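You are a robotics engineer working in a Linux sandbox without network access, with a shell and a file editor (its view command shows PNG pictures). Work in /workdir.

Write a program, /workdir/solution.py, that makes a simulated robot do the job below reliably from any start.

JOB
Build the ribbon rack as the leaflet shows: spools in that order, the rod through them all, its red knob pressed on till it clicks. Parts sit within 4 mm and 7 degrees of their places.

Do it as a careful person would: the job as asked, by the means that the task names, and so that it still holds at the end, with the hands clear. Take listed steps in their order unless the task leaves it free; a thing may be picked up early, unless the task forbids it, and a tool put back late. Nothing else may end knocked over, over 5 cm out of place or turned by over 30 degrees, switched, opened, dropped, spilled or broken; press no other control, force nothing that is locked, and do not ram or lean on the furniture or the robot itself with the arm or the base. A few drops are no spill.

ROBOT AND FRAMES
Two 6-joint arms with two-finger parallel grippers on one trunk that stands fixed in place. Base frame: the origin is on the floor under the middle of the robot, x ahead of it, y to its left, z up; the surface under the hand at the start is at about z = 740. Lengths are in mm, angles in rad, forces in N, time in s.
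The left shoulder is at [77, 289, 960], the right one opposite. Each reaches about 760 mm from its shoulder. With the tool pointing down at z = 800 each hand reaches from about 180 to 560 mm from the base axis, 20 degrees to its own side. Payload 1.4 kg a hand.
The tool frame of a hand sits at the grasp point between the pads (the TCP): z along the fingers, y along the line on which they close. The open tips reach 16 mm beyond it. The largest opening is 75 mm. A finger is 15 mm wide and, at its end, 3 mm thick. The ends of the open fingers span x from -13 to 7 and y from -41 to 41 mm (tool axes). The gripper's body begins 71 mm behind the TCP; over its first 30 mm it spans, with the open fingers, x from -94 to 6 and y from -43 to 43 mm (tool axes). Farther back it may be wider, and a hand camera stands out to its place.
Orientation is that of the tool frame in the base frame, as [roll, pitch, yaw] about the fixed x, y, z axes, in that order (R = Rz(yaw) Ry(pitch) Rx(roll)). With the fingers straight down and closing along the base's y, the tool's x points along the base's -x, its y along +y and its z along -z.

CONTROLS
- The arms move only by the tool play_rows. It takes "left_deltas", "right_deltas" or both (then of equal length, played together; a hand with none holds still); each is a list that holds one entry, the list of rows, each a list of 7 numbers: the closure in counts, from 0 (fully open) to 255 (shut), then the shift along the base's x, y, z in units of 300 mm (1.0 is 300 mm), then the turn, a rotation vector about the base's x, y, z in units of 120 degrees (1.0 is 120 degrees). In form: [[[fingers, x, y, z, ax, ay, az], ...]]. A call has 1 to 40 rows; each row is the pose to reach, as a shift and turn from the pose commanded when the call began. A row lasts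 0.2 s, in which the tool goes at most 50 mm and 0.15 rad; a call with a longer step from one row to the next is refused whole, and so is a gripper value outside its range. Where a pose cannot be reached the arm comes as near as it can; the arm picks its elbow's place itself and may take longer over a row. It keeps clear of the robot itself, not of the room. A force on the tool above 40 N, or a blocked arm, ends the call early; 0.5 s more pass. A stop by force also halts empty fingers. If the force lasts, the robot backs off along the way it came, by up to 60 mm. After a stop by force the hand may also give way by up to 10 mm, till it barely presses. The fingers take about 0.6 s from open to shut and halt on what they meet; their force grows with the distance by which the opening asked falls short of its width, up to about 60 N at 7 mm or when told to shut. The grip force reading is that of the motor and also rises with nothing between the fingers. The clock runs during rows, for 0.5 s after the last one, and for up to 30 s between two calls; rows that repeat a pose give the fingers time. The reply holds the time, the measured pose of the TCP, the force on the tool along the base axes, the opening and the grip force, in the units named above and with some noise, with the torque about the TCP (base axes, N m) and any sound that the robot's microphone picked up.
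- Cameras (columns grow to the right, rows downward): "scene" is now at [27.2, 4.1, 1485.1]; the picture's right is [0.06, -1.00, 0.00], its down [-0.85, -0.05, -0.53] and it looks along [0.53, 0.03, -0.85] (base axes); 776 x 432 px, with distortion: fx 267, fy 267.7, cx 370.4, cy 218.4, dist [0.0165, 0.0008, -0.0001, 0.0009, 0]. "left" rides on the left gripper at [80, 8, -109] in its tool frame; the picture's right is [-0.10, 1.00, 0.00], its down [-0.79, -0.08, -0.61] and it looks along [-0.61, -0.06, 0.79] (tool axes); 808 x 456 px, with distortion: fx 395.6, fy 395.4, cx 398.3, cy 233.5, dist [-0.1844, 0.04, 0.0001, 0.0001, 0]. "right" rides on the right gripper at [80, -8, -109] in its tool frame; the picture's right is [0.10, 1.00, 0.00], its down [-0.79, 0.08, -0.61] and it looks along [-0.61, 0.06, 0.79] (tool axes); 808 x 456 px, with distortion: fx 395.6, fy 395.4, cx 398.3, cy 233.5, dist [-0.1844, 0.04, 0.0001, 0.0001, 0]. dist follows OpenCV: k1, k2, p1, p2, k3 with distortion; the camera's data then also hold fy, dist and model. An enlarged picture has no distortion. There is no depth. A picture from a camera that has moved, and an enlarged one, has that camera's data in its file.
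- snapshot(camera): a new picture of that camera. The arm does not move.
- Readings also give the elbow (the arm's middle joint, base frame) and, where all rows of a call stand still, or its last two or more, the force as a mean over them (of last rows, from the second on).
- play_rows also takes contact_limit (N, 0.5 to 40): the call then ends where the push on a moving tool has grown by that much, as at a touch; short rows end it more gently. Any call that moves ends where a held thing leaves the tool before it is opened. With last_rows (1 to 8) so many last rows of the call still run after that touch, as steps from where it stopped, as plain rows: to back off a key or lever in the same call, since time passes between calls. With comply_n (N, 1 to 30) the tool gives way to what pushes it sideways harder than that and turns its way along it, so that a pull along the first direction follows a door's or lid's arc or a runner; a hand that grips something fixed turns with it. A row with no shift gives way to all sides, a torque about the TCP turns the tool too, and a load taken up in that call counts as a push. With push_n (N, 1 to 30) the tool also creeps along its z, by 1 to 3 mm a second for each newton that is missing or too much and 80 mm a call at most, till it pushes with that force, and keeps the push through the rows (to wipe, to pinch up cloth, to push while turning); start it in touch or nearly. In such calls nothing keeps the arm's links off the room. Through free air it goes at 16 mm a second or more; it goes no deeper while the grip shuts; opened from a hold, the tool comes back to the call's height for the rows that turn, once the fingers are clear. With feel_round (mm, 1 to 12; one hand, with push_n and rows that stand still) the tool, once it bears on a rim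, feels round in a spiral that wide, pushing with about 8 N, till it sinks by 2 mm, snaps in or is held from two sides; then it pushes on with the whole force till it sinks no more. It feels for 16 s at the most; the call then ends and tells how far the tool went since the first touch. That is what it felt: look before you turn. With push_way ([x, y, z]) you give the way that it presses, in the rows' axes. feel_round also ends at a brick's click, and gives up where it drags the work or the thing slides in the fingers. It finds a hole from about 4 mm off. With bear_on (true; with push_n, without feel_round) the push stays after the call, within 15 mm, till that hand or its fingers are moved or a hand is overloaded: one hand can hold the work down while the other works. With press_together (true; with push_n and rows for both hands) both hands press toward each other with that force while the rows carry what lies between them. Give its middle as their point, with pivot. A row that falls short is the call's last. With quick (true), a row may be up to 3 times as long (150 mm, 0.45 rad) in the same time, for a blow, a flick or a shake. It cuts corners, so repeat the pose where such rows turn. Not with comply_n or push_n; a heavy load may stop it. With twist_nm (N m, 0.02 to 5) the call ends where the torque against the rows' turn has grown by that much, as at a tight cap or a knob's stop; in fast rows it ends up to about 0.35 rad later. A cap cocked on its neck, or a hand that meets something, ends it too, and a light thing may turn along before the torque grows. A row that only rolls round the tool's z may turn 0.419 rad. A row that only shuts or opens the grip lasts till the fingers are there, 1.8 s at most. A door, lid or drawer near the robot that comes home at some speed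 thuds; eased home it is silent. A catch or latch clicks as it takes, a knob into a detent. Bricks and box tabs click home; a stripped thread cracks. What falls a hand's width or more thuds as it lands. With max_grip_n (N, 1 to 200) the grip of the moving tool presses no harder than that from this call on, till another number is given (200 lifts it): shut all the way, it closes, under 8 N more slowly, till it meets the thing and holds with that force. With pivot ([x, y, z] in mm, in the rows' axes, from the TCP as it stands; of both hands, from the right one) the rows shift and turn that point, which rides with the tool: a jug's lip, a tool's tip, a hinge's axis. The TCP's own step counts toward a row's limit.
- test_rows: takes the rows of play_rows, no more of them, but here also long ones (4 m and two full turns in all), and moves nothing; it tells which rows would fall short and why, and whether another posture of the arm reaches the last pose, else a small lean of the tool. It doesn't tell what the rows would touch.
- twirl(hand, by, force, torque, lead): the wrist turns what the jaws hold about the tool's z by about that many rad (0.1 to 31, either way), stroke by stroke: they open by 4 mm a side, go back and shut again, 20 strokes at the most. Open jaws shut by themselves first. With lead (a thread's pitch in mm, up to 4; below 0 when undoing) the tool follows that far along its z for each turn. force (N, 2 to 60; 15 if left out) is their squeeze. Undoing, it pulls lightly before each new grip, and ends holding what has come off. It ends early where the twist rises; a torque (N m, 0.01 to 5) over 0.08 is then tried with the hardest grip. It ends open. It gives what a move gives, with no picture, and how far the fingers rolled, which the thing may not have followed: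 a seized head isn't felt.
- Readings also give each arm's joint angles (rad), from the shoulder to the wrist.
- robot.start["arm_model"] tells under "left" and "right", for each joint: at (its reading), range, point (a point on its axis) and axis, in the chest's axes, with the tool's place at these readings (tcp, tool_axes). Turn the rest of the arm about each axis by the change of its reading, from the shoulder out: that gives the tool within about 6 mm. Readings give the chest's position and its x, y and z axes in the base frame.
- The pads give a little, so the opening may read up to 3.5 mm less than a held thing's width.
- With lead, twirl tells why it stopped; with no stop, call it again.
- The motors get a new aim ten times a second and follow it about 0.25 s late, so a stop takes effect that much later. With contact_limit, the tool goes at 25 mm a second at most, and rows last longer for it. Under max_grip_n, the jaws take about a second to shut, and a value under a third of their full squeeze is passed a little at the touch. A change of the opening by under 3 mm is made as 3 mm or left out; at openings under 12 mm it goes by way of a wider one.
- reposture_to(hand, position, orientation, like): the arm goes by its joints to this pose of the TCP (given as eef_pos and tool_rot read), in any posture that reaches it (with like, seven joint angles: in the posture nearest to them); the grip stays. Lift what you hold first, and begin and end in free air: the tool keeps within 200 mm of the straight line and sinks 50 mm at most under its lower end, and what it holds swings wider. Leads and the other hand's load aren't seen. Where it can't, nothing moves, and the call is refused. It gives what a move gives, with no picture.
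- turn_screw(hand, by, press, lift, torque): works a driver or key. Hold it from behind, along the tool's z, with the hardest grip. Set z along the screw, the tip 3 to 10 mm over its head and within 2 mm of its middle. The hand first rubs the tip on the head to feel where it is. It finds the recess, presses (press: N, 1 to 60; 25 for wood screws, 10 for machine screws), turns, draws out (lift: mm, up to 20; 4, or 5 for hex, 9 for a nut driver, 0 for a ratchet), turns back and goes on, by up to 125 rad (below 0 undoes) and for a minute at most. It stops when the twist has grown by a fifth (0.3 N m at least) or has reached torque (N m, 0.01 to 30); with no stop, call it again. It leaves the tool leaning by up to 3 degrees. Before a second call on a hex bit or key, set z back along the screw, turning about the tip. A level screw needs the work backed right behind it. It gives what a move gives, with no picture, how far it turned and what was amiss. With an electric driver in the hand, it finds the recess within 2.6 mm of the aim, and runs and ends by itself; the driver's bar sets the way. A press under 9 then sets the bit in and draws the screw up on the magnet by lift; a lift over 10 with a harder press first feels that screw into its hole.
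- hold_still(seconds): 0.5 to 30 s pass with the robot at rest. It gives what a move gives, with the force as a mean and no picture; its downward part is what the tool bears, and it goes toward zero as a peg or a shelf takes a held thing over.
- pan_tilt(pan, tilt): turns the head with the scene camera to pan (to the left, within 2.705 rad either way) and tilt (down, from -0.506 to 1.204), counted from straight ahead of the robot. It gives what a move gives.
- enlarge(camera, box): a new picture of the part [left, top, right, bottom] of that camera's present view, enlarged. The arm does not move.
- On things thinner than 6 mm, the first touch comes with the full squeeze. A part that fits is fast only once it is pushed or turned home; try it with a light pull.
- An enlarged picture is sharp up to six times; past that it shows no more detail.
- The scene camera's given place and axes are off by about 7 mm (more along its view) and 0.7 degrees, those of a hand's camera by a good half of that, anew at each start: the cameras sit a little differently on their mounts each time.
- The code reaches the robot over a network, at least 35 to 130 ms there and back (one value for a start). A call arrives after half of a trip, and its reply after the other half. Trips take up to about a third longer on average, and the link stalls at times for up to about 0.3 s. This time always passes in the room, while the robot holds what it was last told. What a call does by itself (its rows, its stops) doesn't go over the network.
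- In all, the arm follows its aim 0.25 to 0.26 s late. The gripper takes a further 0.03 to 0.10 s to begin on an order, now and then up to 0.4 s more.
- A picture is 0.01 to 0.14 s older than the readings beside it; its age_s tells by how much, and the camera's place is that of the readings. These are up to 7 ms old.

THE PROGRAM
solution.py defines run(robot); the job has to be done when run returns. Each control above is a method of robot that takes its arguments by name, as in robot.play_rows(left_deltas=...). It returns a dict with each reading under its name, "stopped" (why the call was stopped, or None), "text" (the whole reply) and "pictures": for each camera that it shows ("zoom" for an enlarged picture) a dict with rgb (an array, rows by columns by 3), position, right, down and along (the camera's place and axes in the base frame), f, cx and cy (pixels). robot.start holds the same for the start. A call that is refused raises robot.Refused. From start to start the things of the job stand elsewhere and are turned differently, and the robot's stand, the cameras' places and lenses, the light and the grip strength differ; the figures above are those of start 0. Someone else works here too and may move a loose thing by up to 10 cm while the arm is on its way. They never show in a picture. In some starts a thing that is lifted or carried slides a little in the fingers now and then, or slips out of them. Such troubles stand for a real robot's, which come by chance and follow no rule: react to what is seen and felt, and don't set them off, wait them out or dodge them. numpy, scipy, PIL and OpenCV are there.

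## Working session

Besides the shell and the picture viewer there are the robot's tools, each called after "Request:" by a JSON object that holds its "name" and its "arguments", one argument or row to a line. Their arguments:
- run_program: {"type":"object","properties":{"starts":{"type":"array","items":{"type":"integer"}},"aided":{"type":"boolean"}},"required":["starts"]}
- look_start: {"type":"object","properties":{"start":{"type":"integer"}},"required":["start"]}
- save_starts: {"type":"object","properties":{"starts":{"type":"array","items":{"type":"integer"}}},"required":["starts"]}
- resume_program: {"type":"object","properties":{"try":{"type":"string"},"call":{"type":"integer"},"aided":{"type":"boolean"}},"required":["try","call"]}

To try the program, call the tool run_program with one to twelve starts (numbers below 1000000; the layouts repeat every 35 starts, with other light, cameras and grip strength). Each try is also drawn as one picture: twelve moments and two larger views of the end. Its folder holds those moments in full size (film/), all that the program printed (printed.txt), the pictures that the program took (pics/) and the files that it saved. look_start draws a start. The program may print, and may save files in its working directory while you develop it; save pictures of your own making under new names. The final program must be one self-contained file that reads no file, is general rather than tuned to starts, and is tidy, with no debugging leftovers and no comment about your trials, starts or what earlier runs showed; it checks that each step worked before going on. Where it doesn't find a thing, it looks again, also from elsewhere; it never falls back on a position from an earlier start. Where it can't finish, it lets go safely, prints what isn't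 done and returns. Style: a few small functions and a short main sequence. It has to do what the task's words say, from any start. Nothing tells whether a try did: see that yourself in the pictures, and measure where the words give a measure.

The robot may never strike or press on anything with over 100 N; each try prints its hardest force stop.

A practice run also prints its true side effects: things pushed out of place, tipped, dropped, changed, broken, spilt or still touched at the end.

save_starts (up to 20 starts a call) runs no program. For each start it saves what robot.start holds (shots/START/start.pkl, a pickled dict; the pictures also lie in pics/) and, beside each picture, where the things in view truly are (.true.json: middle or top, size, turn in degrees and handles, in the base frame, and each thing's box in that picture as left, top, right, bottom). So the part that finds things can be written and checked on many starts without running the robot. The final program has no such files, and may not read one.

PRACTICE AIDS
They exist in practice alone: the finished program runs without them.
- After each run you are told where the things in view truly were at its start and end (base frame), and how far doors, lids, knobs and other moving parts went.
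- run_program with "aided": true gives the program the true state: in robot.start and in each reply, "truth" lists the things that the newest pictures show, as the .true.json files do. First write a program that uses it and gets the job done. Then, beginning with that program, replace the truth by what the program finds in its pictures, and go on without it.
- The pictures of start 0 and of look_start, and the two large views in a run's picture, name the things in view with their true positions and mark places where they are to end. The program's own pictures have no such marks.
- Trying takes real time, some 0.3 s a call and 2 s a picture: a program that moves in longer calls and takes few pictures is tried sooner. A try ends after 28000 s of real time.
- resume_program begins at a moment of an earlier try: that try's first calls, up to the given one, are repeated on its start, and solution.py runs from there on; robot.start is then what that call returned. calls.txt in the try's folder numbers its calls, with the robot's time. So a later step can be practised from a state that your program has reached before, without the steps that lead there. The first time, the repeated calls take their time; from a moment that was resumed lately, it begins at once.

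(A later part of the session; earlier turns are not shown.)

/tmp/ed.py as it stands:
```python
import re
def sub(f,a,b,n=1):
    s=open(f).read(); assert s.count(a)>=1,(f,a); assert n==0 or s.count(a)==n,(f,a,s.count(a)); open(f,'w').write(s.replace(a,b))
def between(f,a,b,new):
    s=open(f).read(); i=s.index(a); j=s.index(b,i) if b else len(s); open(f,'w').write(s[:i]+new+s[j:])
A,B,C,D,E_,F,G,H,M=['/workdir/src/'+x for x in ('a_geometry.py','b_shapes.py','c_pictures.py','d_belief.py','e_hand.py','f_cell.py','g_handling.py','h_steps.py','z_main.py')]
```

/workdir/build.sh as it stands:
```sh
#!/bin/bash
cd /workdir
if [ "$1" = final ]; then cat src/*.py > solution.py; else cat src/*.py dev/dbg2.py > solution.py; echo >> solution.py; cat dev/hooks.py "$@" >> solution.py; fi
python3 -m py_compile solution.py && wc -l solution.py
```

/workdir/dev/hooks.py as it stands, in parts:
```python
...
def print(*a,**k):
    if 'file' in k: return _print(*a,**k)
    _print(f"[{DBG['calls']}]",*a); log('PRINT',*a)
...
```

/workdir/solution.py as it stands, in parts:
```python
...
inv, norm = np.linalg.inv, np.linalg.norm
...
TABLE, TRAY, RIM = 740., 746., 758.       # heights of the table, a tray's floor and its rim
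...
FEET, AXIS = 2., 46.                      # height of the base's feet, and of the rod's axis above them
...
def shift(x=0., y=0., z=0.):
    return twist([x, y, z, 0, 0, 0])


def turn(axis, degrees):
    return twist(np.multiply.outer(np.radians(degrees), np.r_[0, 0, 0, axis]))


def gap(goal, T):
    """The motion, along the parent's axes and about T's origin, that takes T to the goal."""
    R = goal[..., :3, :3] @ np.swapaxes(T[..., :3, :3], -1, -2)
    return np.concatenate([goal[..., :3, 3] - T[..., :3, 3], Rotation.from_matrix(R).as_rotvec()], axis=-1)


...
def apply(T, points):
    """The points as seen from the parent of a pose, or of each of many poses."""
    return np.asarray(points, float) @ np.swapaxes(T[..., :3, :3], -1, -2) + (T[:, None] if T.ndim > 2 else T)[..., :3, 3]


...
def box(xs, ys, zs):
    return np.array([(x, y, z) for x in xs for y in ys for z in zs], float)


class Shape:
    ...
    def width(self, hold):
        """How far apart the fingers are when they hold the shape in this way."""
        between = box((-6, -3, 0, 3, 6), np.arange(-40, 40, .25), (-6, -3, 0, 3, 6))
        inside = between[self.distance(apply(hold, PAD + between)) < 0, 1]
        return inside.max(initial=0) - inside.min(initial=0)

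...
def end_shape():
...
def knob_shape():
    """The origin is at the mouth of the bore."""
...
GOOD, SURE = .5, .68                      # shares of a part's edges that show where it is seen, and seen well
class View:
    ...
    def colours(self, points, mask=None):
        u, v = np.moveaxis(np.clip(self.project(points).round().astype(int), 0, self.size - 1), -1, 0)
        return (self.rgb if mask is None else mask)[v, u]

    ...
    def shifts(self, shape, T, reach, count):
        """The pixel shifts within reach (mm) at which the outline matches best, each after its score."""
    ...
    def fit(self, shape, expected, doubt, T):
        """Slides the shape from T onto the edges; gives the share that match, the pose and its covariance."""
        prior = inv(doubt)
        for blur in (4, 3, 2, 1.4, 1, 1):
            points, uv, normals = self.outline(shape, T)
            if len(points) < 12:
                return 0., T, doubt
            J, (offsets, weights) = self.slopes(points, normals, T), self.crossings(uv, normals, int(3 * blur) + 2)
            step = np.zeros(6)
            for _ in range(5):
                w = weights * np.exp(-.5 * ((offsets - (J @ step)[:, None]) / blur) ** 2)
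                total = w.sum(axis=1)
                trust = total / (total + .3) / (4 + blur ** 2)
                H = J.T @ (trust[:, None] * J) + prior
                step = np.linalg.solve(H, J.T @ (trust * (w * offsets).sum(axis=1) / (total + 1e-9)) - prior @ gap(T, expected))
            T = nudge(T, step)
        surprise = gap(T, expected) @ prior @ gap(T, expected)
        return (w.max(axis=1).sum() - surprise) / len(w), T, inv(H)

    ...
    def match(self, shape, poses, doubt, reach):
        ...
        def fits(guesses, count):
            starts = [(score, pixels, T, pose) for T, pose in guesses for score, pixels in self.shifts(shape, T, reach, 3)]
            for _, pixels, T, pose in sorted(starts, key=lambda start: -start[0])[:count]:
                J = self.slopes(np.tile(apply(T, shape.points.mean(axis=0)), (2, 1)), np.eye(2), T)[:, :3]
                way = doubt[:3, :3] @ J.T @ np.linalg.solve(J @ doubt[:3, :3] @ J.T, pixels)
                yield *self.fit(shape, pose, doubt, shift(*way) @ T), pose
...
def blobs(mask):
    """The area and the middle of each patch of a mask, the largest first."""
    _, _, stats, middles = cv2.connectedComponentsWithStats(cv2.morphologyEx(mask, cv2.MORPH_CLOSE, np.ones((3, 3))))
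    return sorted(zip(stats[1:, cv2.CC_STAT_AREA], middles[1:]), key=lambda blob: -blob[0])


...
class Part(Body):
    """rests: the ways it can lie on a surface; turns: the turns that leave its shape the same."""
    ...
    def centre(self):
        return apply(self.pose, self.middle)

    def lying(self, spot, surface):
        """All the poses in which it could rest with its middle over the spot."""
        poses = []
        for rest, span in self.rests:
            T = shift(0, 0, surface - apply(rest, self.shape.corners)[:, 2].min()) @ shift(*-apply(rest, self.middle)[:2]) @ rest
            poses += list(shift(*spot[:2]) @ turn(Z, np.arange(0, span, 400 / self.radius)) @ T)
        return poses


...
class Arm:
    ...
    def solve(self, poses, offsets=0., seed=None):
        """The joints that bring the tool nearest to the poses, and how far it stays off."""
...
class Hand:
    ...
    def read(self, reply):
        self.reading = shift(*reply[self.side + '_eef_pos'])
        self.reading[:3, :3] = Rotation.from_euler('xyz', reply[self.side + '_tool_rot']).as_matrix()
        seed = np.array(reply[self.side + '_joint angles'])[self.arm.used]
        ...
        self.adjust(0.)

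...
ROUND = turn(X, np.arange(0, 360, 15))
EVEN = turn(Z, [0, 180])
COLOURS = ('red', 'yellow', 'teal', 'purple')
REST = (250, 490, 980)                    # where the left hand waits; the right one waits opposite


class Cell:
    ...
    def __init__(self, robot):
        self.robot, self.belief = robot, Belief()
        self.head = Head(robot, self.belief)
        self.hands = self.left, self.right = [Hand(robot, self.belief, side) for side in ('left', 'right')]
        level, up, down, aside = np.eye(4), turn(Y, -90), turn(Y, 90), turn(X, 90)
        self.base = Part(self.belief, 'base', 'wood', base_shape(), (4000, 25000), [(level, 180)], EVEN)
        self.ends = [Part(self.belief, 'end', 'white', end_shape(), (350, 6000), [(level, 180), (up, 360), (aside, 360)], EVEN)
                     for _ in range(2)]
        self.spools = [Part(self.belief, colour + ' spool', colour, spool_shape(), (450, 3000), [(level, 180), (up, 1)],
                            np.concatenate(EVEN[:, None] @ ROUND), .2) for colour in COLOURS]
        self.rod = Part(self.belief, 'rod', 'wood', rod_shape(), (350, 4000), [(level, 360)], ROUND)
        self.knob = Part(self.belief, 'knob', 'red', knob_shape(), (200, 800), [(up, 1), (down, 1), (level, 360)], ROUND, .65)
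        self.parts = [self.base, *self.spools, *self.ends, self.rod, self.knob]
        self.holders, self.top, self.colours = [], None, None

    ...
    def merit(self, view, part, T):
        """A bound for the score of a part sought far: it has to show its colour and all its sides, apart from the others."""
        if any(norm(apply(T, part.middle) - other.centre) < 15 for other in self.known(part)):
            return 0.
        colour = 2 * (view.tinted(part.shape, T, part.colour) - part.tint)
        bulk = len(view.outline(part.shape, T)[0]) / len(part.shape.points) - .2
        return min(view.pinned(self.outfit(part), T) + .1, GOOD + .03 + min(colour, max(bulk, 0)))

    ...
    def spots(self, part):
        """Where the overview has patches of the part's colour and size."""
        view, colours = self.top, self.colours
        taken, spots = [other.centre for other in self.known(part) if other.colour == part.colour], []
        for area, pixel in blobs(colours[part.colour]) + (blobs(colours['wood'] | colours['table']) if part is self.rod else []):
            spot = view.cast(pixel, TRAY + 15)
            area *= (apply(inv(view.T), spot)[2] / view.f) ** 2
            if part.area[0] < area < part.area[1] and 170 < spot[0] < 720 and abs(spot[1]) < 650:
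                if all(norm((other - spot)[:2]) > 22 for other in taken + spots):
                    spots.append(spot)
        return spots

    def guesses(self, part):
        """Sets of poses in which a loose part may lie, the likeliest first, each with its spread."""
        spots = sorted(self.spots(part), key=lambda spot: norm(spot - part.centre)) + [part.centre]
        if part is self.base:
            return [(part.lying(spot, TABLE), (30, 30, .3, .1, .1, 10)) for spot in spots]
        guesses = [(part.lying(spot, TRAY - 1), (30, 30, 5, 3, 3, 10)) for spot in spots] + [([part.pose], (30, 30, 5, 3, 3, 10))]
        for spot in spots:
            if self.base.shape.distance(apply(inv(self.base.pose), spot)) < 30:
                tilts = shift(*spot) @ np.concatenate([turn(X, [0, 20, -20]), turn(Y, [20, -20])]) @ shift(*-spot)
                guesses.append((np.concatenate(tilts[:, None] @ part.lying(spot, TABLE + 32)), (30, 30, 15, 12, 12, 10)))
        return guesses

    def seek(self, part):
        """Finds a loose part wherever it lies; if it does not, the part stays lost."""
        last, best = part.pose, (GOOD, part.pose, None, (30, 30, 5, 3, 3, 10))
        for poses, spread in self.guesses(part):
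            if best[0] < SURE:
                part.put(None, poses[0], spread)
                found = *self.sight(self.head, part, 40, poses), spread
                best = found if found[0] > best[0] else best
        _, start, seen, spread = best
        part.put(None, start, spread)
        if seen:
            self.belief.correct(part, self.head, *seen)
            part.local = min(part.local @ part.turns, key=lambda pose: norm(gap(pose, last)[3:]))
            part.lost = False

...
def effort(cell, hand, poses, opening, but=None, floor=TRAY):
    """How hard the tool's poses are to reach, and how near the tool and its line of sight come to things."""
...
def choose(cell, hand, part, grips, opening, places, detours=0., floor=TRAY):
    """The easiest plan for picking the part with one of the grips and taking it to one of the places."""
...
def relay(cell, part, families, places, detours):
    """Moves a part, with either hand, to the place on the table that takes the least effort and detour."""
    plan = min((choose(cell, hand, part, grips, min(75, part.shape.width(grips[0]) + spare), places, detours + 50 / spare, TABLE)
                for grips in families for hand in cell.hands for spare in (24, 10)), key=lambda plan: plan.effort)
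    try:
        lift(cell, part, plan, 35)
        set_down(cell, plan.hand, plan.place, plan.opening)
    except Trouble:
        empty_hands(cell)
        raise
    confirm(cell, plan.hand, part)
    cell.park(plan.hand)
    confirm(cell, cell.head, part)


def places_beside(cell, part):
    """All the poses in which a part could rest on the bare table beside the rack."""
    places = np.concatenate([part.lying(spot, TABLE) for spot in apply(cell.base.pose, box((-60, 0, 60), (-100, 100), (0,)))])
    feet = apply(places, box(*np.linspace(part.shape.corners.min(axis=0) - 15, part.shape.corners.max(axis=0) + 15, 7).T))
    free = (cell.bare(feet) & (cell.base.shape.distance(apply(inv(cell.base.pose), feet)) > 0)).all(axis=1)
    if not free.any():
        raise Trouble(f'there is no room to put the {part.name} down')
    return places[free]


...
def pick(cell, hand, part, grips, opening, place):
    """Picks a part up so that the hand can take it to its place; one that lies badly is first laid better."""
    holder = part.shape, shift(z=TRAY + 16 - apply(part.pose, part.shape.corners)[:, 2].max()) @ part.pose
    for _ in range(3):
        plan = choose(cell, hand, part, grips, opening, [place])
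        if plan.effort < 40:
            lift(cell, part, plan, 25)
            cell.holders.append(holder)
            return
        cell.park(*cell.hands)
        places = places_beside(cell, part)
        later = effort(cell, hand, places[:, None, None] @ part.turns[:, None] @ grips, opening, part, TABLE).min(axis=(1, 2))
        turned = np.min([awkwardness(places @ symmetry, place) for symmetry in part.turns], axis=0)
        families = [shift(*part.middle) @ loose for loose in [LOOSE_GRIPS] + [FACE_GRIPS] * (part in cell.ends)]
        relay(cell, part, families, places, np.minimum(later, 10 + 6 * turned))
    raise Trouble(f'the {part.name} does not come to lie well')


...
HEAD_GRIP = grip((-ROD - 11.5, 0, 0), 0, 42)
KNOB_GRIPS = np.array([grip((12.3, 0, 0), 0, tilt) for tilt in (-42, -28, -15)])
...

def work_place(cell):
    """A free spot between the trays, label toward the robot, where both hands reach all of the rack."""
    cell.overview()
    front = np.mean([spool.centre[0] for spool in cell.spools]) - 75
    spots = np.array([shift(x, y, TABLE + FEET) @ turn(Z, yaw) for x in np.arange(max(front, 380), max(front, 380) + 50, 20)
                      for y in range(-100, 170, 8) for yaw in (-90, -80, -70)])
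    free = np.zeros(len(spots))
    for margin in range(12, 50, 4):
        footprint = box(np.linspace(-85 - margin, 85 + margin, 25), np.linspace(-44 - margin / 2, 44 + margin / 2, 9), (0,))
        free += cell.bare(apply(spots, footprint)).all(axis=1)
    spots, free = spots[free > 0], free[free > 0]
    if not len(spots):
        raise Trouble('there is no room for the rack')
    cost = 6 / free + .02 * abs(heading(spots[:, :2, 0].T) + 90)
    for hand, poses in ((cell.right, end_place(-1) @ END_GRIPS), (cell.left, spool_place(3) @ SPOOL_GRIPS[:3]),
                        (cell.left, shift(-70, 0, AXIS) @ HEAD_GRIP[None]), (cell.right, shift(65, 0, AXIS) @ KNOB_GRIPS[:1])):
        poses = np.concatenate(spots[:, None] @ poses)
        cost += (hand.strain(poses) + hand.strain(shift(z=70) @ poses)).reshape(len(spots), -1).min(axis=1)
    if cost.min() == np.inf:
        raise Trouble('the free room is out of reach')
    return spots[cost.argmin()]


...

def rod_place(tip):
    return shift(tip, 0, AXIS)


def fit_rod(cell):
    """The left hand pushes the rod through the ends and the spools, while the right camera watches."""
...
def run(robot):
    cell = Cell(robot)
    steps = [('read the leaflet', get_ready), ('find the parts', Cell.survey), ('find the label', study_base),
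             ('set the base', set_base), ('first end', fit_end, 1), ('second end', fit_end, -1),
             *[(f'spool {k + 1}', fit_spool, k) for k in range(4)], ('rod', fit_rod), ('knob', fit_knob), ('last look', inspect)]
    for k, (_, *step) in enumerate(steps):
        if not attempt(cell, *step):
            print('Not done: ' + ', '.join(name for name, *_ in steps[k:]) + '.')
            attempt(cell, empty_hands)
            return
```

```bash
cd /workdir && cat > /tmp/e3.py <<'E'
exec(open('/tmp/ed.py').read())
sub(C,'''                step = np.linalg.solve(H, J.T @ (trust * (w * offsets).sum(axis=1) / (total + 1e-9)) - prior @ gap(T, expected))
''','''                pull = J.T @ (trust * (w * offsets).sum(axis=1) / (total + 1e-9))
                step = np.linalg.solve(H, pull - prior @ gap(T, expected))
''')
sub(C,'''            starts = [(score, pixels, T, pose) for T, pose in guesses for score, pixels in self.shifts(shape, T, reach, 3)]
''','''            starts = [(*found, T, pose) for T, pose in guesses for found in self.shifts(shape, T, reach, 3)]
''')
sub(D,'''            T = shift(0, 0, surface - apply(rest, self.shape.corners)[:, 2].min()) @ shift(*-apply(rest, self.middle)[:2]) @ rest
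''','''            T = shift(*-apply(rest, self.middle)[:2], surface - apply(rest, self.shape.corners)[:, 2].min()) @ rest
''')
sub(F,'''        self.ends = [Part(self.belief, 'end', 'white', end_shape(), (350, 6000), [(level, 180), (up, 360), (aside, 360)], EVEN)
                     for _ in range(2)]
''','''        self.ends = [Part(self.belief, 'end', 'white', end_shape(), (350, 6000),
                          [(level, 180), (up, 360), (aside, 360)], EVEN) for _ in range(2)]
''')
sub(F,'''        self.knob = Part(self.belief, 'knob', 'red', knob_shape(), (200, 800), [(up, 1), (down, 1), (level, 360)], ROUND, .65)
''','''        self.knob = Part(self.belief, 'knob', 'red', knob_shape(), (200, 800),
                         [(up, 1), (down, 1), (level, 360)], ROUND, .65)
''')
sub(F,'''        """A bound for the score of a part sought far: it has to show its colour and all its sides, apart from the others."""
''','''        """Bounds the score of a part sought far: it has to show its colour and all its sides, apart from the others."""
''')
sub(F,'''        for area, pixel in blobs(colours[part.colour]) + (blobs(colours['wood'] | colours['table']) if part is self.rod else []):
''','''        patches = blobs(colours[part.colour]) + (blobs(colours['wood'] | colours['table']) if part is self.rod else [])
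        for area, pixel in patches:
''')
sub(F,'''        guesses = [(part.lying(spot, TRAY - 1), (30, 30, 5, 3, 3, 10)) for spot in spots] + [([part.pose], (30, 30, 5, 3, 3, 10))]
''','''        guesses = [(part.lying(spot, TRAY - 1), ASTRAY) for spot in spots] + [([part.pose], ASTRAY)]
''')
sub(F,'''(GOOD, part.pose, None, (30, 30, 5, 3, 3, 10))''','''(GOOD, part.pose, None, ASTRAY)''')
sub(F,'''REST = (250, 490, 980)                    # where the left hand waits; the right one waits opposite
''','''REST = (250, 490, 980)                    # where the left hand waits; the right one waits opposite
ASTRAY = (30, 30, 5, 3, 3, 10)            # how far a loose part may lie from a guess
''')
sub(G,'''    plan = min((choose(cell, hand, part, grips, min(75, part.shape.width(grips[0]) + spare), places, detours + 50 / spare, TABLE)
                for grips in families for hand in cell.hands for spare in (24, 10)), key=lambda plan: plan.effort)
''','''    ways = [(grips, min(75, part.shape.width(grips[0]) + spare), places, detours + 50 / spare, TABLE)
            for grips in families for spare in (24, 10)]
    plan = min((choose(cell, hand, part, *way) for way in ways for hand in cell.hands), key=lambda plan: plan.effort)
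''')
sub(G,'''    places = np.concatenate([part.lying(spot, TABLE) for spot in apply(cell.base.pose, box((-60, 0, 60), (-100, 100), (0,)))])
    feet = apply(places, box(*np.linspace(part.shape.corners.min(axis=0) - 15, part.shape.corners.max(axis=0) + 15, 7).T))
''','''    spots, corners = apply(cell.base.pose, box((-60, 0, 60), (-100, 100), (0,))), part.shape.corners
    places = np.concatenate([part.lying(spot, TABLE) for spot in spots])
    feet = apply(places, box(*np.linspace(corners.min(axis=0) - 15, corners.max(axis=0) + 15, 7).T))
''')
sub(G,'''        later = effort(cell, hand, places[:, None, None] @ part.turns[:, None] @ grips, opening, part, TABLE).min(axis=(1, 2))
''','''        holds = places[:, None, None] @ part.turns[:, None] @ grips
        later = effort(cell, hand, holds, opening, part, TABLE).min(axis=(1, 2))
''')
sub(H,'''    front = np.mean([spool.centre[0] for spool in cell.spools]) - 75
    spots = np.array([shift(x, y, TABLE + FEET) @ turn(Z, yaw) for x in np.arange(max(front, 380), max(front, 380) + 50, 20)
''','''    front = max(380, np.mean([spool.centre[0] for spool in cell.spools]) - 75)
    spots = np.array([shift(x, y, TABLE + FEET) @ turn(Z, yaw) for x in np.arange(front, front + 50, 20)
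''')
sub(H,'''        footprint = box(np.linspace(-85 - margin, 85 + margin, 25), np.linspace(-44 - margin / 2, 44 + margin / 2, 9), (0,))
''','''        footprint = box(np.linspace(-1, 1, 25) * (85 + margin), np.linspace(-1, 1, 9) * (44 + margin / 2), (0,))
''')
sub(H,'''                        (cell.left, shift(-70, 0, AXIS) @ HEAD_GRIP[None]), (cell.right, shift(65, 0, AXIS) @ KNOB_GRIPS[:1])):
''','''                        (cell.left, rod_place(-70) @ HEAD_GRIP[None]), (cell.right, rod_place(65) @ KNOB_GRIPS[:1])):
''')
sub(H,'''def rod_place(tip):
    return shift(tip, 0, AXIS)


''','')
sub(H,'''def work_place(cell):''','''def rod_place(tip):
    return shift(tip, 0, AXIS)


def work_place(cell):''')
sub(M,'''             *[(f'spool {k + 1}', fit_spool, k) for k in range(4)], ('rod', fit_rod), ('knob', fit_knob), ('last look', inspect)]
''','''             *[(f'spool {k + 1}', fit_spool, k) for k in range(4)],
             ('rod', fit_rod), ('knob', fit_knob), ('last look', inspect)]
''')
E
python3 /tmp/e3.py && ./build.sh final && awk '{ if (length($0) > 122) print FNR": "$0 }' solution.py; diff -r src_060 src | grep -c '^[<>]'; python3 -c "import solution"
```

```text
1461 solution.py
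69
```

Request:
{"name": "run_program", "arguments": {
  "starts": [140,141,142,143,144,145,146,147,148,149,150,151]
}}

```text
start 140: the program ran to its end; ended at 650 s after 552 calls; force stops 0; side effects: none; picture: runs/061_start140/film.png
truly, at the start (base frame, mm): ribbon rack base middle [451.0, -31.0, 759.0], turned -150.0 degrees; red ribbon spool middle [429.0, 216.0, 773.0], turned -6.0 degrees; yellow ribbon spool middle [310.0, 329.0, 773.0], turned -6.0 degrees; teal ribbon spool middle [439.0, 315.0, 773.0], turned -6.0 degrees; purple ribbon spool middle [300.0, 230.0, 773.0], turned -6.0 degrees; white rack end middle [464.0, -261.0, 781.0], turned -104.0 degrees; white rack end middle [450.0, -319.0, 781.0], turned -104.0 degrees; wooden ribbon rod middle [315.0, -281.0, 760.0], turned -100.0 degrees; red end knob middle [388.0, -366.0, 754.0], turned -104.0 degrees; ribbon rod tray middle [384.0, -298.0, 748.0], turned -104.0 degrees; ribbon spool tray middle [369.0, 273.0, 749.0], turned -96.0 degrees; roller handle middle [590.0, -261.0, 765.0], turned -90.0 degrees; iron type holder middle [590.0, 240.0, 750.0], turned -90.0 degrees
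truly, at the end (base frame, mm): ribbon rack base middle [387.0, -29.0, 759.0], turned -91.0 degrees; red ribbon spool middle [388.0, 13.0, 788.0], turned -1.0 degrees; yellow ribbon spool middle [387.0, -14.0, 787.0], turned -1.0 degrees; teal ribbon spool middle [387.0, -43.0, 787.0], turned 179.0 degrees; purple ribbon spool middle [387.0, -71.0, 788.0], turned -1.0 degrees; white rack end middle [387.0, -88.0, 781.0], turned -90.0 degrees; white rack end middle [387.0, 30.0, 781.0], turned -91.0 degrees; wooden ribbon rod middle [387.0, -28.0, 787.0], turned 180.0 degrees; red end knob middle [387.0, -104.0, 787.0], turned 180.0 degrees; ribbon rod tray middle [383.0, -298.0, 748.0], turned -104.0 degrees; ribbon spool tray middle [369.0, 273.0, 749.0], turned -96.0 degrees

start 141: the program ran to its end; ended at 702 s after 564 calls; force stops 0; side effects: none; picture: runs/061_start141/film.png
truly, at the start (base frame, mm): ribbon rack base middle [441.0, 114.0, 759.0], turned -41.0 degrees; red ribbon spool middle [435.0, 385.0, 773.0], turned 5.0 degrees; yellow ribbon spool middle [297.0, 474.0, 773.0], turned 5.0 degrees; teal ribbon spool middle [427.0, 484.0, 773.0], turned 5.0 degrees; purple ribbon spool middle [305.0, 374.0, 773.0], turned 5.0 degrees; white rack end middle [461.0, -95.0, 781.0], turned -84.0 degrees; white rack end middle [467.0, -155.0, 781.0], turned -84.0 degrees; wooden ribbon rod middle [328.0, -164.0, 760.0], turned -81.0 degrees; red end knob middle [424.0, -220.0, 754.0], turned -84.0 degrees; ribbon rod tray middle [397.0, -157.0, 748.0], turned -84.0 degrees; ribbon spool tray middle [366.0, 429.0, 749.0], turned -85.0 degrees; roller handle middle [590.0, -111.0, 765.0], turned -90.0 degrees; iron type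 holder middle [590.0, 390.0, 750.0], turned -90.0 degrees
truly, at the end (base frame, mm): ribbon rack base middle [421.0, 111.0, 759.0], turned -70.0 degrees; red ribbon spool middle [406.0, 150.0, 787.0], turned -160.0 degrees; yellow ribbon spool middle [416.0, 124.0, 787.0], turned 20.0 degrees; teal ribbon spool middle [426.0, 97.0, 788.0], turned 20.0 degrees; purple ribbon spool middle [436.0, 71.0, 788.0], turned 20.0 degrees; white rack end middle [442.0, 55.0, 781.0], turned -70.0 degrees; white rack end middle [401.0, 166.0, 781.0], turned -70.0 degrees; wooden ribbon rod middle [421.0, 112.0, 787.0], turned -159.0 degrees; red end knob middle [448.0, 41.0, 787.0], turned -159.0 degrees; ribbon spool tray middle [366.0, 429.0, 749.0], turned -85.0 degrees; iron type holder middle [590.0, 390.0, 750.0], turned -90.0 degrees; ribbon rod tray middle [397.0, -157.0, 748.0], turned -84.0 degrees
Trouble: the base is not where it was expected.

start 142: the program ran to its end; ended at 569 s after 501 calls; force stops 0; side effects: none; picture: runs/061_start142/film.png
truly, at the start (base frame, mm): ribbon rack base middle [554.0, -60.0, 759.0], turned -158.0 degrees; red ribbon spool middle [568.0, 232.0, 773.0], turned 4.0 degrees; yellow ribbon spool middle [432.0, 323.0, 773.0], turned 4.0 degrees; teal ribbon spool middle [561.0, 332.0, 773.0], turned 4.0 degrees; purple ribbon spool middle [438.0, 223.0, 773.0], turned 4.0 degrees; white rack end middle [598.0, -234.0, 781.0], turned -95.0 degrees; white rack end middle [593.0, -294.0, 781.0], turned -95.0 degrees; wooden ribbon rod middle [454.0, -276.0, 760.0], turned -92.0 degrees; red end knob middle [538.0, -349.0, 754.0], turned -95.0 degrees; ribbon spool tray middle [500.0, 277.0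, 749.0], turned -86.0 degrees; ribbon rod tray middle [524.0, -282.0, 748.0], turned -95.0 degrees
truly, at the end (base frame, mm): ribbon rack base middle [428.0, -15.0, 759.0], turned -81.0 degrees; red ribbon spool middle [422.0, 27.0, 787.0], turned 9.0 degrees; yellow ribbon spool middle [426.0, 0.0, 787.0], turned 9.0 degrees; teal ribbon spool middle [431.0, -28.0, 787.0], turned 9.0 degrees; purple ribbon spool middle [435.0, -57.0, 788.0], turned -171.0 degrees; white rack end middle [437.0, -73.0, 781.0], turned -81.0 degrees; white rack end middle [419.0, 44.0, 781.0], turned -81.0 degrees; wooden ribbon rod middle [428.0, -13.0, 787.0], turned -171.0 degrees; red end knob middle [440.0, -88.0, 787.0], turned -171.0 degrees; ribbon spool tray middle [500.0, 278.0, 749.0], turned -86.0 degrees; ribbon rod tray middle [523.0, -282.0, 748.0], turned -95.0 degrees

start 143: the program ran to its end; ended at 576 s after 490 calls; force stops 0; side effects: none; picture: runs/061_start143/film.png
truly, at the start (base frame, mm): ribbon rack base middle [401.0, 59.0, 759.0], turned 110.0 degrees; red ribbon spool middle [410.0, 274.0, 773.0], turned -2.0 degrees; yellow ribbon spool middle [284.0, 378.0, 773.0], turned -2.0 degrees; teal ribbon spool middle [414.0, 373.0, 773.0], turned -2.0 degrees; purple ribbon spool middle [280.0, 278.0, 773.0], turned -2.0 degrees; white rack end middle [428.0, -211.0, 781.0], turned -86.0 degrees; white rack end middle [433.0, -271.0, 781.0], turned -86.0 degrees; wooden ribbon rod middle [293.0, -277.0, 760.0], turned -82.0 degrees; red end knob middle [388.0, -335.0, 754.0], turned -86.0 degrees; ribbon rod tray middle [363.0, -272.0, 748.0], turned -86.0 degrees; ribbon spool tray middle [347.0, 326.0, 749.0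], turned -92.0 degrees; roller handle middle [590.0, -211.0, 765.0], turned -90.0 degrees; iron type holder middle [590.0, 290.0, 750.0], turned -90.0 degrees
truly, at the end (base frame, mm): ribbon rack base middle [404.0, -21.0, 759.0], turned -83.0 degrees; red ribbon spool middle [399.0, 21.0, 787.0], turned -174.0 degrees; yellow ribbon spool middle [403.0, -7.0, 787.0], turned 7.0 degrees; teal ribbon spool middle [406.0, -35.0, 787.0], turned 7.0 degrees; purple ribbon spool middle [409.0, -62.0, 788.0], turned -173.0 degrees; white rack end middle [411.0, -79.0, 781.0], turned -83.0 degrees; white rack end middle [397.0, 38.0, 781.0], turned -83.0 degrees; wooden ribbon rod middle [405.0, -20.0, 787.0], turned -173.0 degrees; red end knob middle [414.0, -95.0, 787.0], turned -173.0 degrees; ribbon spool tray middle [347.0, 326.0, 749.0], turned -92.0 degrees; ribbon rod tray middle [363.0, -272.0, 748.0], turned -86.0 degrees; iron type holder middle [590.0, 290.0, 750.0], turned -90.0 degrees

start 144: the program ran to its end; ended at 626 s after 490 calls; force stops 0; side effects: none; picture: runs/061_start144/film.png
truly, at the start (base frame, mm): ribbon rack base middle [452.0, 99.0, 759.0], turned 7.0 degrees; red ribbon spool middle [467.0, 321.0, 773.0], turned 0.0 degrees; yellow ribbon spool middle [336.0, 420.0, 773.0], turned 0.0 degrees; teal ribbon spool middle [466.0, 421.0, 773.0], turned 0.0 degrees; purple ribbon spool middle [337.0, 320.0, 773.0], turned 0.0 degrees; white rack end middle [477.0, -175.0, 781.0], turned -84.0 degrees; white rack end middle [483.0, -235.0, 781.0], turned -84.0 degrees; wooden ribbon rod middle [343.0, -244.0, 760.0], turned -81.0 degrees; red end knob middle [439.0, -299.0, 754.0], turned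 -84.0 degrees; ribbon spool tray middle [401.0, 370.0, 749.0], turned -90.0 degrees; ribbon rod tray middle [413.0, -237.0, 748.0], turned -84.0 degrees; roller handle middle [640.0, -161.0, 765.0], turned -90.0 degrees; iron type holder middle [640.0, 340.0, 750.0], turned -90.0 degrees
truly, at the end (base frame, mm): ribbon rack base middle [383.0, 10.0, 759.0], turned -80.0 degrees; red ribbon spool middle [376.0, 52.0, 788.0], turned -170.0 degrees; yellow ribbon spool middle [381.0, 24.0, 788.0], turned -170.0 degrees; teal ribbon spool middle [386.0, -4.0, 787.0], turned 10.0 degrees; purple ribbon spool middle [390.0, -31.0, 788.0], turned -170.0 degrees; white rack end middle [393.0, -48.0, 781.0], turned -80.0 degrees; white rack end middle [373.0, 68.0, 781.0], turned -80.0 degrees; wooden ribbon rod middle [383.0, 12.0, 787.0], turned -170.0 degrees; red end knob middle [396.0, -63.0, 787.0], turned -170.0 degrees; ribbon spool tray middle [401.0, 370.0, 749.0], turned -90.0 degrees; ribbon rod tray middle [413.0, -237.0, 748.0], turned -84.0 degrees

start 145: the program ran to its end; ended at 665 s after 551 calls; force stops 0; side effects: none; picture: runs/061_start145/film.png
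truly, at the start (base frame, mm): ribbon rack base middle [558.0, 28.0, 759.0], turned 60.0 degrees; red ribbon spool middle [586.0, 231.0, 773.0], turned 4.0 degrees; yellow ribbon spool middle [449.0, 322.0, 773.0], turned 4.0 degrees; teal ribbon spool middle [579.0, 331.0, 773.0], turned 4.0 degrees; purple ribbon spool middle [457.0, 222.0, 773.0], turned 4.0 degrees; white rack end middle [587.0, -192.0, 781.0], turned -98.0 degrees; white rack end middle [579.0, -252.0, 781.0], turned -98.0 degrees; wooden ribbon rod middle [441.0, -228.0, 760.0], turned -94.0 degrees; red end knob middle [522.0, -305.0, 754.0], turned -98.0 degrees; ribbon spool tray middle [518.0, 276.0, 749.0], turned -86.0 degrees; ribbon rod tray middle [510.0, -238.0, 748.0], turned -98.0 degrees
truly, at the end (base frame, mm): ribbon rack base middle [446.0, 29.0, 759.0], turned -80.0 degrees; red ribbon spool middle [439.0, 70.0, 787.0], turned 9.0 degrees; yellow ribbon spool middle [444.0, 42.0, 788.0], turned 10.0 degrees; teal ribbon spool middle [448.0, 15.0, 788.0], turned 10.0 degrees; purple ribbon spool middle [453.0, -13.0, 788.0], turned -170.0 degrees; white rack end middle [456.0, -30.0, 781.0], turned -81.0 degrees; white rack end middle [436.0, 87.0, 781.0], turned -80.0 degrees; wooden ribbon rod middle [446.0, 30.0, 787.0], turned 9.0 degrees; red end knob middle [458.0, -45.0, 787.0], turned -171.0 degrees; ribbon spool tray middle [518.0, 276.0, 749.0], turned -86.0 degrees; ribbon rod tray middle [511.0, -238.0, 748.0], turned -98.0 degrees

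start 146: the program ran to its end; ended at 637 s after 544 calls; force stops 0; side effects: none; picture: runs/061_start146/film.png
truly, at the start (base frame, mm): ribbon rack base middle [477.0, 141.0, 759.0], turned 160.0 degrees; red ribbon spool middle [484.0, 338.0, 773.0], turned -4.0 degrees; yellow ribbon spool middle [361.0, 446.0, 773.0], turned -4.0 degrees; teal ribbon spool middle [490.0, 438.0, 773.0], turned -4.0 degrees; purple ribbon spool middle [354.0, 346.0, 773.0], turned -4.0 degrees; white rack end middle [473.0, -112.0, 781.0], turned -77.0 degrees; white rack end middle [487.0, -170.0, 781.0], turned -77.0 degrees; wooden ribbon rod middle [349.0, -197.0, 760.0], turned -74.0 degrees; red end knob middle [452.0, -240.0, 754.0], turned -77.0 degrees; ribbon rod tray middle [417.0, -181.0, 748.0], turned -77.0 degrees; ribbon spool tray middle [422.0, 392.0, 749.0], turned -94.0 degrees
truly, at the end (base frame, mm): ribbon rack base middle [394.0, 77.0, 759.0], turned -70.0 degrees; red ribbon spool middle [380.0, 116.0, 788.0], turned -160.0 degrees; yellow ribbon spool middle [389.0, 90.0, 788.0], turned 20.0 degrees; teal ribbon spool middle [399.0, 63.0, 787.0], turned 20.0 degrees; purple ribbon spool middle [408.0, 37.0, 788.0], turned 20.0 degrees; white rack end middle [414.0, 21.0, 781.0], turned -70.0 degrees; white rack end middle [374.0, 132.0, 781.0], turned -70.0 degrees; wooden ribbon rod middle [393.0, 78.0, 787.0], turned 20.0 degrees; red end knob middle [419.0, 7.0, 787.0], turned -160.0 degrees; ribbon spool tray middle [422.0, 392.0, 749.0], turned -94.0 degrees; ribbon rod tray middle [417.0, -181.0, 748.0], turned -77.0 degrees
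Trouble: the base is not where it was expected.

start 147: the program ran to its end; ended at 558 s after 466 calls; force stops 0; side effects: none; picture: runs/061_start147/film.png
truly, at the start (base frame, mm): ribbon rack base middle [489.0, 58.0, 759.0], turned 65.0 degrees; red ribbon spool middle [463.0, 252.0, 773.0], turned 0.0 degrees; yellow ribbon spool middle [333.0, 351.0, 773.0], turned 0.0 degrees; teal ribbon spool middle [463.0, 352.0, 773.0], turned 0.0 degrees; purple ribbon spool middle [333.0, 251.0, 773.0], turned 0.0 degrees; white rack end middle [492.0, -227.0, 781.0], turned -95.0 degrees; white rack end middle [487.0, -287.0, 781.0], turned -95.0 degrees; wooden ribbon rod middle [348.0, -269.0, 760.0], turned -92.0 degrees; red end knob middle [432.0, -342.0, 754.0], turned -95.0 degrees; ribbon spool tray middle [398.0, 302.0, 749.0], turned -90.0 degrees; ribbon rod tray middle [418.0, -276.0, 748.0], turned -95.0 degrees; iron type holder middle [640.0, 290.0, 750.0], turned -90.0 degrees
truly, at the end (base frame, mm): ribbon rack base middle [402.0, -7.0, 759.0], turned -80.0 degrees; red ribbon spool middle [395.0, 34.0, 787.0], turned 10.0 degrees; yellow ribbon spool middle [400.0, 7.0, 788.0], turned -170.0 degrees; teal ribbon spool middle [405.0, -22.0, 787.0], turned -170.0 degrees; purple ribbon spool middle [410.0, -49.0, 788.0], turned 10.0 degrees; white rack end middle [413.0, -65.0, 781.0], turned -80.0 degrees; white rack end middle [392.0, 51.0, 781.0], turned -79.0 degrees; wooden ribbon rod middle [402.0, -6.0, 787.0], turned 11.0 degrees; red end knob middle [417.0, -80.0, 787.0], turned -169.0 degrees; ribbon spool tray middle [398.0, 302.0, 749.0], turned -90.0 degrees; ribbon rod tray middle [418.0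, -276.0, 748.0], turned -95.0 degrees

start 148: the program ran to its end; ended at 625 s after 507 calls; force stops 0; side effects: none; picture: runs/061_start148/film.png
truly, at the start (base frame, mm): ribbon rack base middle [506.0, 45.0, 759.0], turned 142.0 degrees; red ribbon spool middle [538.0, 260.0, 773.0], turned 1.0 degrees; yellow ribbon spool middle [406.0, 357.0, 773.0], turned 1.0 degrees; teal ribbon spool middle [536.0, 360.0, 773.0], turned 1.0 degrees; purple ribbon spool middle [408.0, 257.0, 773.0], turned 1.0 degrees; white rack end middle [563.0, -189.0, 781.0], turned -88.0 degrees; white rack end middle [566.0, -249.0, 781.0], turned -88.0 degrees; wooden ribbon rod middle [426.0, -250.0, 760.0], turned -84.0 degrees; red end knob middle [519.0, -311.0, 754.0], turned -88.0 degrees; ribbon rod tray middle [496.0, -247.0, 748.0], turned -88.0 degrees; ribbon spool tray middle [472.0, 308.0, 749.0], turned -89.0 degrees; roller handle middle [690.0, -211.0, 765.0], turned -90.0 degrees
truly, at the end (base frame, mm): ribbon rack base middle [408.0, 9.0, 759.0], turned -79.0 degrees; red ribbon spool middle [400.0, 50.0, 788.0], turned 15.0 degrees; yellow ribbon spool middle [405.0, 24.0, 788.0], turned 11.0 degrees; teal ribbon spool middle [411.0, -5.0, 787.0], turned -169.0 degrees; purple ribbon spool middle [417.0, -32.0, 788.0], turned -169.0 degrees; white rack end middle [420.0, -49.0, 781.0], turned -79.0 degrees; white rack end middle [396.0, 67.0, 781.0], turned -78.0 degrees; wooden ribbon rod middle [408.0, 10.0, 787.0], turned 12.0 degrees; red end knob middle [424.0, -64.0, 787.0], turned -168.0 degrees; ribbon spool tray middle [472.0, 308.0, 749.0], turned -89.0 degrees; ribbon rod tray middle [496.0, -247.0, 748.0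], turned -88.0 degrees

start 149: the program ran to its end; ended at 576 s after 489 calls; force stops 0; side effects: none; picture: runs/061_start149/film.png
truly, at the start (base frame, mm): ribbon rack base middle [437.0, 91.0, 759.0], turned -8.0 degrees; red ribbon spool middle [485.0, 273.0, 773.0], turned -4.0 degrees; yellow ribbon spool middle [362.0, 382.0, 773.0], turned -4.0 degrees; teal ribbon spool middle [492.0, 373.0, 773.0], turned -4.0 degrees; purple ribbon spool middle [355.0, 282.0, 773.0], turned -4.0 degrees; white rack end middle [505.0, -115.0, 781.0], turned -83.0 degrees; white rack end middle [512.0, -174.0, 781.0], turned -83.0 degrees; wooden ribbon rod middle [373.0, -187.0, 760.0], turned -80.0 degrees; red end knob middle [470.0, -240.0, 754.0], turned -83.0 degrees; ribbon spool tray middle [423.0, 327.0, 749.0], turned -94.0 degrees; ribbon rod tray middle [442.0, -178.0, 748.0], turned -83.0 degrees
truly, at the end (base frame, mm): ribbon rack base middle [388.0, 75.0, 759.0], turned -69.0 degrees; red ribbon spool middle [373.0, 114.0, 788.0], turned -159.0 degrees; yellow ribbon spool middle [383.0, 88.0, 788.0], turned -159.0 degrees; teal ribbon spool middle [393.0, 62.0, 788.0], turned -160.0 degrees; purple ribbon spool middle [403.0, 36.0, 787.0], turned -159.0 degrees; white rack end middle [409.0, 20.0, 781.0], turned -69.0 degrees; white rack end middle [367.0, 130.0, 781.0], turned -69.0 degrees; wooden ribbon rod middle [388.0, 77.0, 787.0], turned 21.0 degrees; red end knob middle [415.0, 6.0, 787.0], turned -159.0 degrees; ribbon spool tray middle [423.0, 327.0, 749.0], turned -94.0 degrees; ribbon rod tray middle [443.0, -178.0, 748.0], turned -83.0 degrees

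start 150: the program ran to its end; ended at 585 s after 505 calls; force stops 0; side effects: none; picture: runs/061_start150/film.png
truly, at the start (base frame, mm): ribbon rack base middle [464.0, 31.0, 759.0], turned 63.0 degrees; red ribbon spool middle [480.0, 233.0, 773.0], turned 5.0 degrees; yellow ribbon spool middle [342.0, 321.0, 773.0], turned 5.0 degrees; teal ribbon spool middle [471.0, 332.0, 773.0], turned 5.0 degrees; purple ribbon spool middle [350.0, 222.0, 773.0], turned 5.0 degrees; white rack end middle [496.0, -196.0, 781.0], turned -79.0 degrees; white rack end middle [508.0, -255.0, 781.0], turned -79.0 degrees; wooden ribbon rod middle [369.0, -277.0, 760.0], turned -76.0 degrees; red end knob middle [470.0, -323.0, 754.0], turned -79.0 degrees; ribbon spool tray middle [411.0, 277.0, 749.0], turned -85.0 degrees; ribbon rod tray middle [438.0, -263.0, 748.0], turned -79.0 degrees; iron type holder middle [640.0, 240.0, 750.0], turned -90.0 degrees
truly, at the end (base frame, mm): ribbon rack base middle [392.0, -18.0, 759.0], turned -80.0 degrees; red ribbon spool middle [385.0, 23.0, 787.0], turned 11.0 degrees; yellow ribbon spool middle [390.0, -4.0, 788.0], turned -170.0 degrees; teal ribbon spool middle [394.0, -32.0, 787.0], turned -170.0 degrees; purple ribbon spool middle [399.0, -59.0, 788.0], turned -170.0 degrees; white rack end middle [403.0, -76.0, 781.0], turned -80.0 degrees; white rack end middle [382.0, 40.0, 781.0], turned -80.0 degrees; wooden ribbon rod middle [392.0, -17.0, 787.0], turned -170.0 degrees; red end knob middle [405.0, -92.0, 787.0], turned -171.0 degrees; ribbon spool tray middle [410.0, 277.0, 749.0], turned -85.0 degrees; ribbon rod tray middle [438.0, -263.0, 748.0], turned -79.0 degrees

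start 151: the program ran to its end; ended at 650 s after 552 calls; force stops 0; side effects: none; picture: runs/061_start151/film.png
truly, at the start (base frame, mm): ribbon rack base middle [466.0, 34.0, 759.0], turned -165.0 degrees; red ribbon spool middle [505.0, 249.0, 773.0], turned -1.0 degrees; yellow ribbon spool middle [377.0, 351.0, 773.0], turned -1.0 degrees; teal ribbon spool middle [507.0, 349.0, 773.0], turned -1.0 degrees; purple ribbon spool middle [375.0, 251.0, 773.0], turned -1.0 degrees; white rack end middle [521.0, -189.0, 781.0], turned -81.0 degrees; white rack end middle [530.0, -248.0, 781.0], turned -81.0 degrees; wooden ribbon rod middle [391.0, -265.0, 760.0], turned -78.0 degrees; red end knob middle [491.0, -315.0, 754.0], turned -81.0 degrees; ribbon spool tray middle [441.0, 300.0, 749.0], turned -91.0 degrees; ribbon rod tray middle [461.0, -254.0, 748.0], turned -81.0 degrees
truly, at the end (base frame, mm): ribbon rack base middle [401.0, -14.0, 759.0], turned -81.0 degrees; red ribbon spool middle [394.0, 27.0, 788.0], turned 9.0 degrees; yellow ribbon spool middle [398.0, -1.0, 788.0], turned -171.0 degrees; teal ribbon spool middle [403.0, -29.0, 787.0], turned -171.0 degrees; purple ribbon spool middle [408.0, -56.0, 788.0], turned -171.0 degrees; white rack end middle [411.0, -73.0, 781.0], turned -80.0 degrees; white rack end middle [391.0, 44.0, 781.0], turned -81.0 degrees; wooden ribbon rod middle [401.0, -13.0, 787.0], turned -170.0 degrees; red end knob middle [413.0, -88.0, 787.0], turned -170.0 degrees; ribbon spool tray middle [441.0, 300.0, 749.0], turned -91.0 degrees; ribbon rod tray middle [460.0, -254.0, 748.0], turned -81.0 degrees
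Trouble: the base is not where it was expected.
```

```bash
cd /workdir && cp -r src src_061 && cp solution.py dev/final_061.py && cat > dev/score.py <<'E'
import sys,numpy as np
# line: start | base x y yaw | red yellow teal purple endK endH rod knob, each x y z yaw
W=[(-42.375,0,787.5),(-14.125,0,787.5),(14.125,0,787.5),(42.375,0,787.5),(59,0,781),(-59,0,781),(-1,0,788),(74.5,0,788)]
for l in sys.stdin:
    if not l.strip(): continue
    v=np.array(l.replace('|',' ').split(),float); s,bx,by,a=v[:4]; P=v[4:].reshape(8,4)
    c,n=np.cos(np.radians(a)),np.sin(np.radians(a))
    L=np.c_[(P[:,0]-bx)*c+(P[:,1]-by)*n,-(P[:,0]-bx)*n+(P[:,1]-by)*c,P[:,2]]
    e=np.linalg.norm(L-W,axis=1); t=(P[:,3]-a+np.array([90,90,90,90,0,0,90,90])+90)%180-90
    print(int(s),'good' if e.max()<4 and abs(t).max()<7 else 'BAD','max mm %.1f'%e.max(),'max deg %.0f'%abs(t).max(),'knob-rod %.1f'%(L[7,0]-L[6,0]))
E
python3 dev/score.py <<'E'
140 387 -29 -91 | 388 13 788 -1 | 387 -14 787 -1 | 387 -43 787 179 | 387 -71 788 -1 | 387 -88 781 -90 | 387 30 781 -91 | 387 -28 787 180 | 387 -104 787 180
141 421 111 -70 | 406 150 787 -160 | 416 124 787 20 | 426 97 788 20 | 436 71 788 20 | 442 55 781 -70 | 401 166 781 -70 | 421 112 787 -159 | 448 41 787 -159
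142 428 -15 -81 | 422 27 787 9 | 426 0 787 9 | 431 -28 787 9 | 435 -57 788 -171 | 437 -73 781 -81 | 419 44 781 -81 | 428 -13 787 -171 | 440 -88 787 -171
143 404 -21 -83 | 399 21 787 -174 | 403 -7 787 7 | 406 -35 787 7 | 409 -62 788 -173 | 411 -79 781 -83 | 397 38 781 -83 | 405 -20 787 -173 | 414 -95 787 -173
144 383 10 -80 | 376 52 788 -170 | 381 24 788 -170 | 386 -4 787 10 | 390 -31 788 -170 | 393 -48 781 -80 | 373 68 781 -80 | 383 12 787 -170 | 396 -63 787 -170
145 446 29 -80 | 439 70 787 9 | 444 42 788 10 | 448 15 788 10 | 453 -13 788 -170 | 456 -30 781 -81 | 436 87 781 -80 | 446 30 787 9 | 458 -45 787 -171
146 394 77 -70 | 380 116 788 -160 | 389 90 788 20 | 399 63 787 20 | 408 37 788 20 | 414 21 781 -70 | 374 132 781 -70 | 393 78 787 20 | 419 7 787 -160
147 402 -7 -80 | 395 34 787 10 | 400 7 788 -170 | 405 -22 787 -170 | 410 -49 788 10 | 413 -65 781 -80 | 392 51 781 -79 | 402 -6 787 11 | 417 -80 787 -169
148 408 9 -79 | 400 50 788 15 | 405 24 788 11 | 411 -5 787 -169 | 417 -32 788 -169 | 420 -49 781 -79 | 396 67 781 -78 | 408 10 787 12 | 424 -64 787 -168
149 388 75 -69 | 373 114 788 -159 | 383 88 788 -159 | 393 62 788 -160 | 403 36 787 -159 | 409 20 781 -69 | 367 130 781 -69 | 388 77 787 21 | 415 6 787 -159
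150 392 -18 -80 | 385 23 787 11 | 390 -4 788 -170 | 394 -32 787 -170 | 399 -59 788 -170 | 403 -76 781 -80 | 382 40 781 -80 | 392 -17 787 -170 | 405 -92 787 -171
151 401 -14 -81 | 394 27 788 9 | 398 -1 788 -171 | 403 -29 787 -171 | 408 -56 788 -171 | 411 -73 781 -80 | 391 44 781 -81 | 401 -13 787 -170 | 413 -88 787 -170
E
```

```text
140 good max mm 1.7 max deg 1 knob-rod 76.0
141 good max mm 1.8 max deg 1 knob-rod 76.0
142 good max mm 1.4 max deg 0 knob-rod 76.0
143 good max mm 1.5 max deg 1 knob-rod 75.5
144 good max mm 1.4 max deg 0 knob-rod 76.1
145 good max mm 1.5 max deg 1 knob-rod 75.9
146 good max mm 1.2 max deg 0 knob-rod 75.6
147 good max mm 2.3 max deg 1 knob-rod 75.5
148 good max mm 2.0 max deg 4 knob-rod 75.7
149 good max mm 1.5 max deg 1 knob-rod 76.0
150 good max mm 1.2 max deg 1 knob-rod 76.1
151 good max mm 1.3 max deg 1 knob-rod 76.0
```

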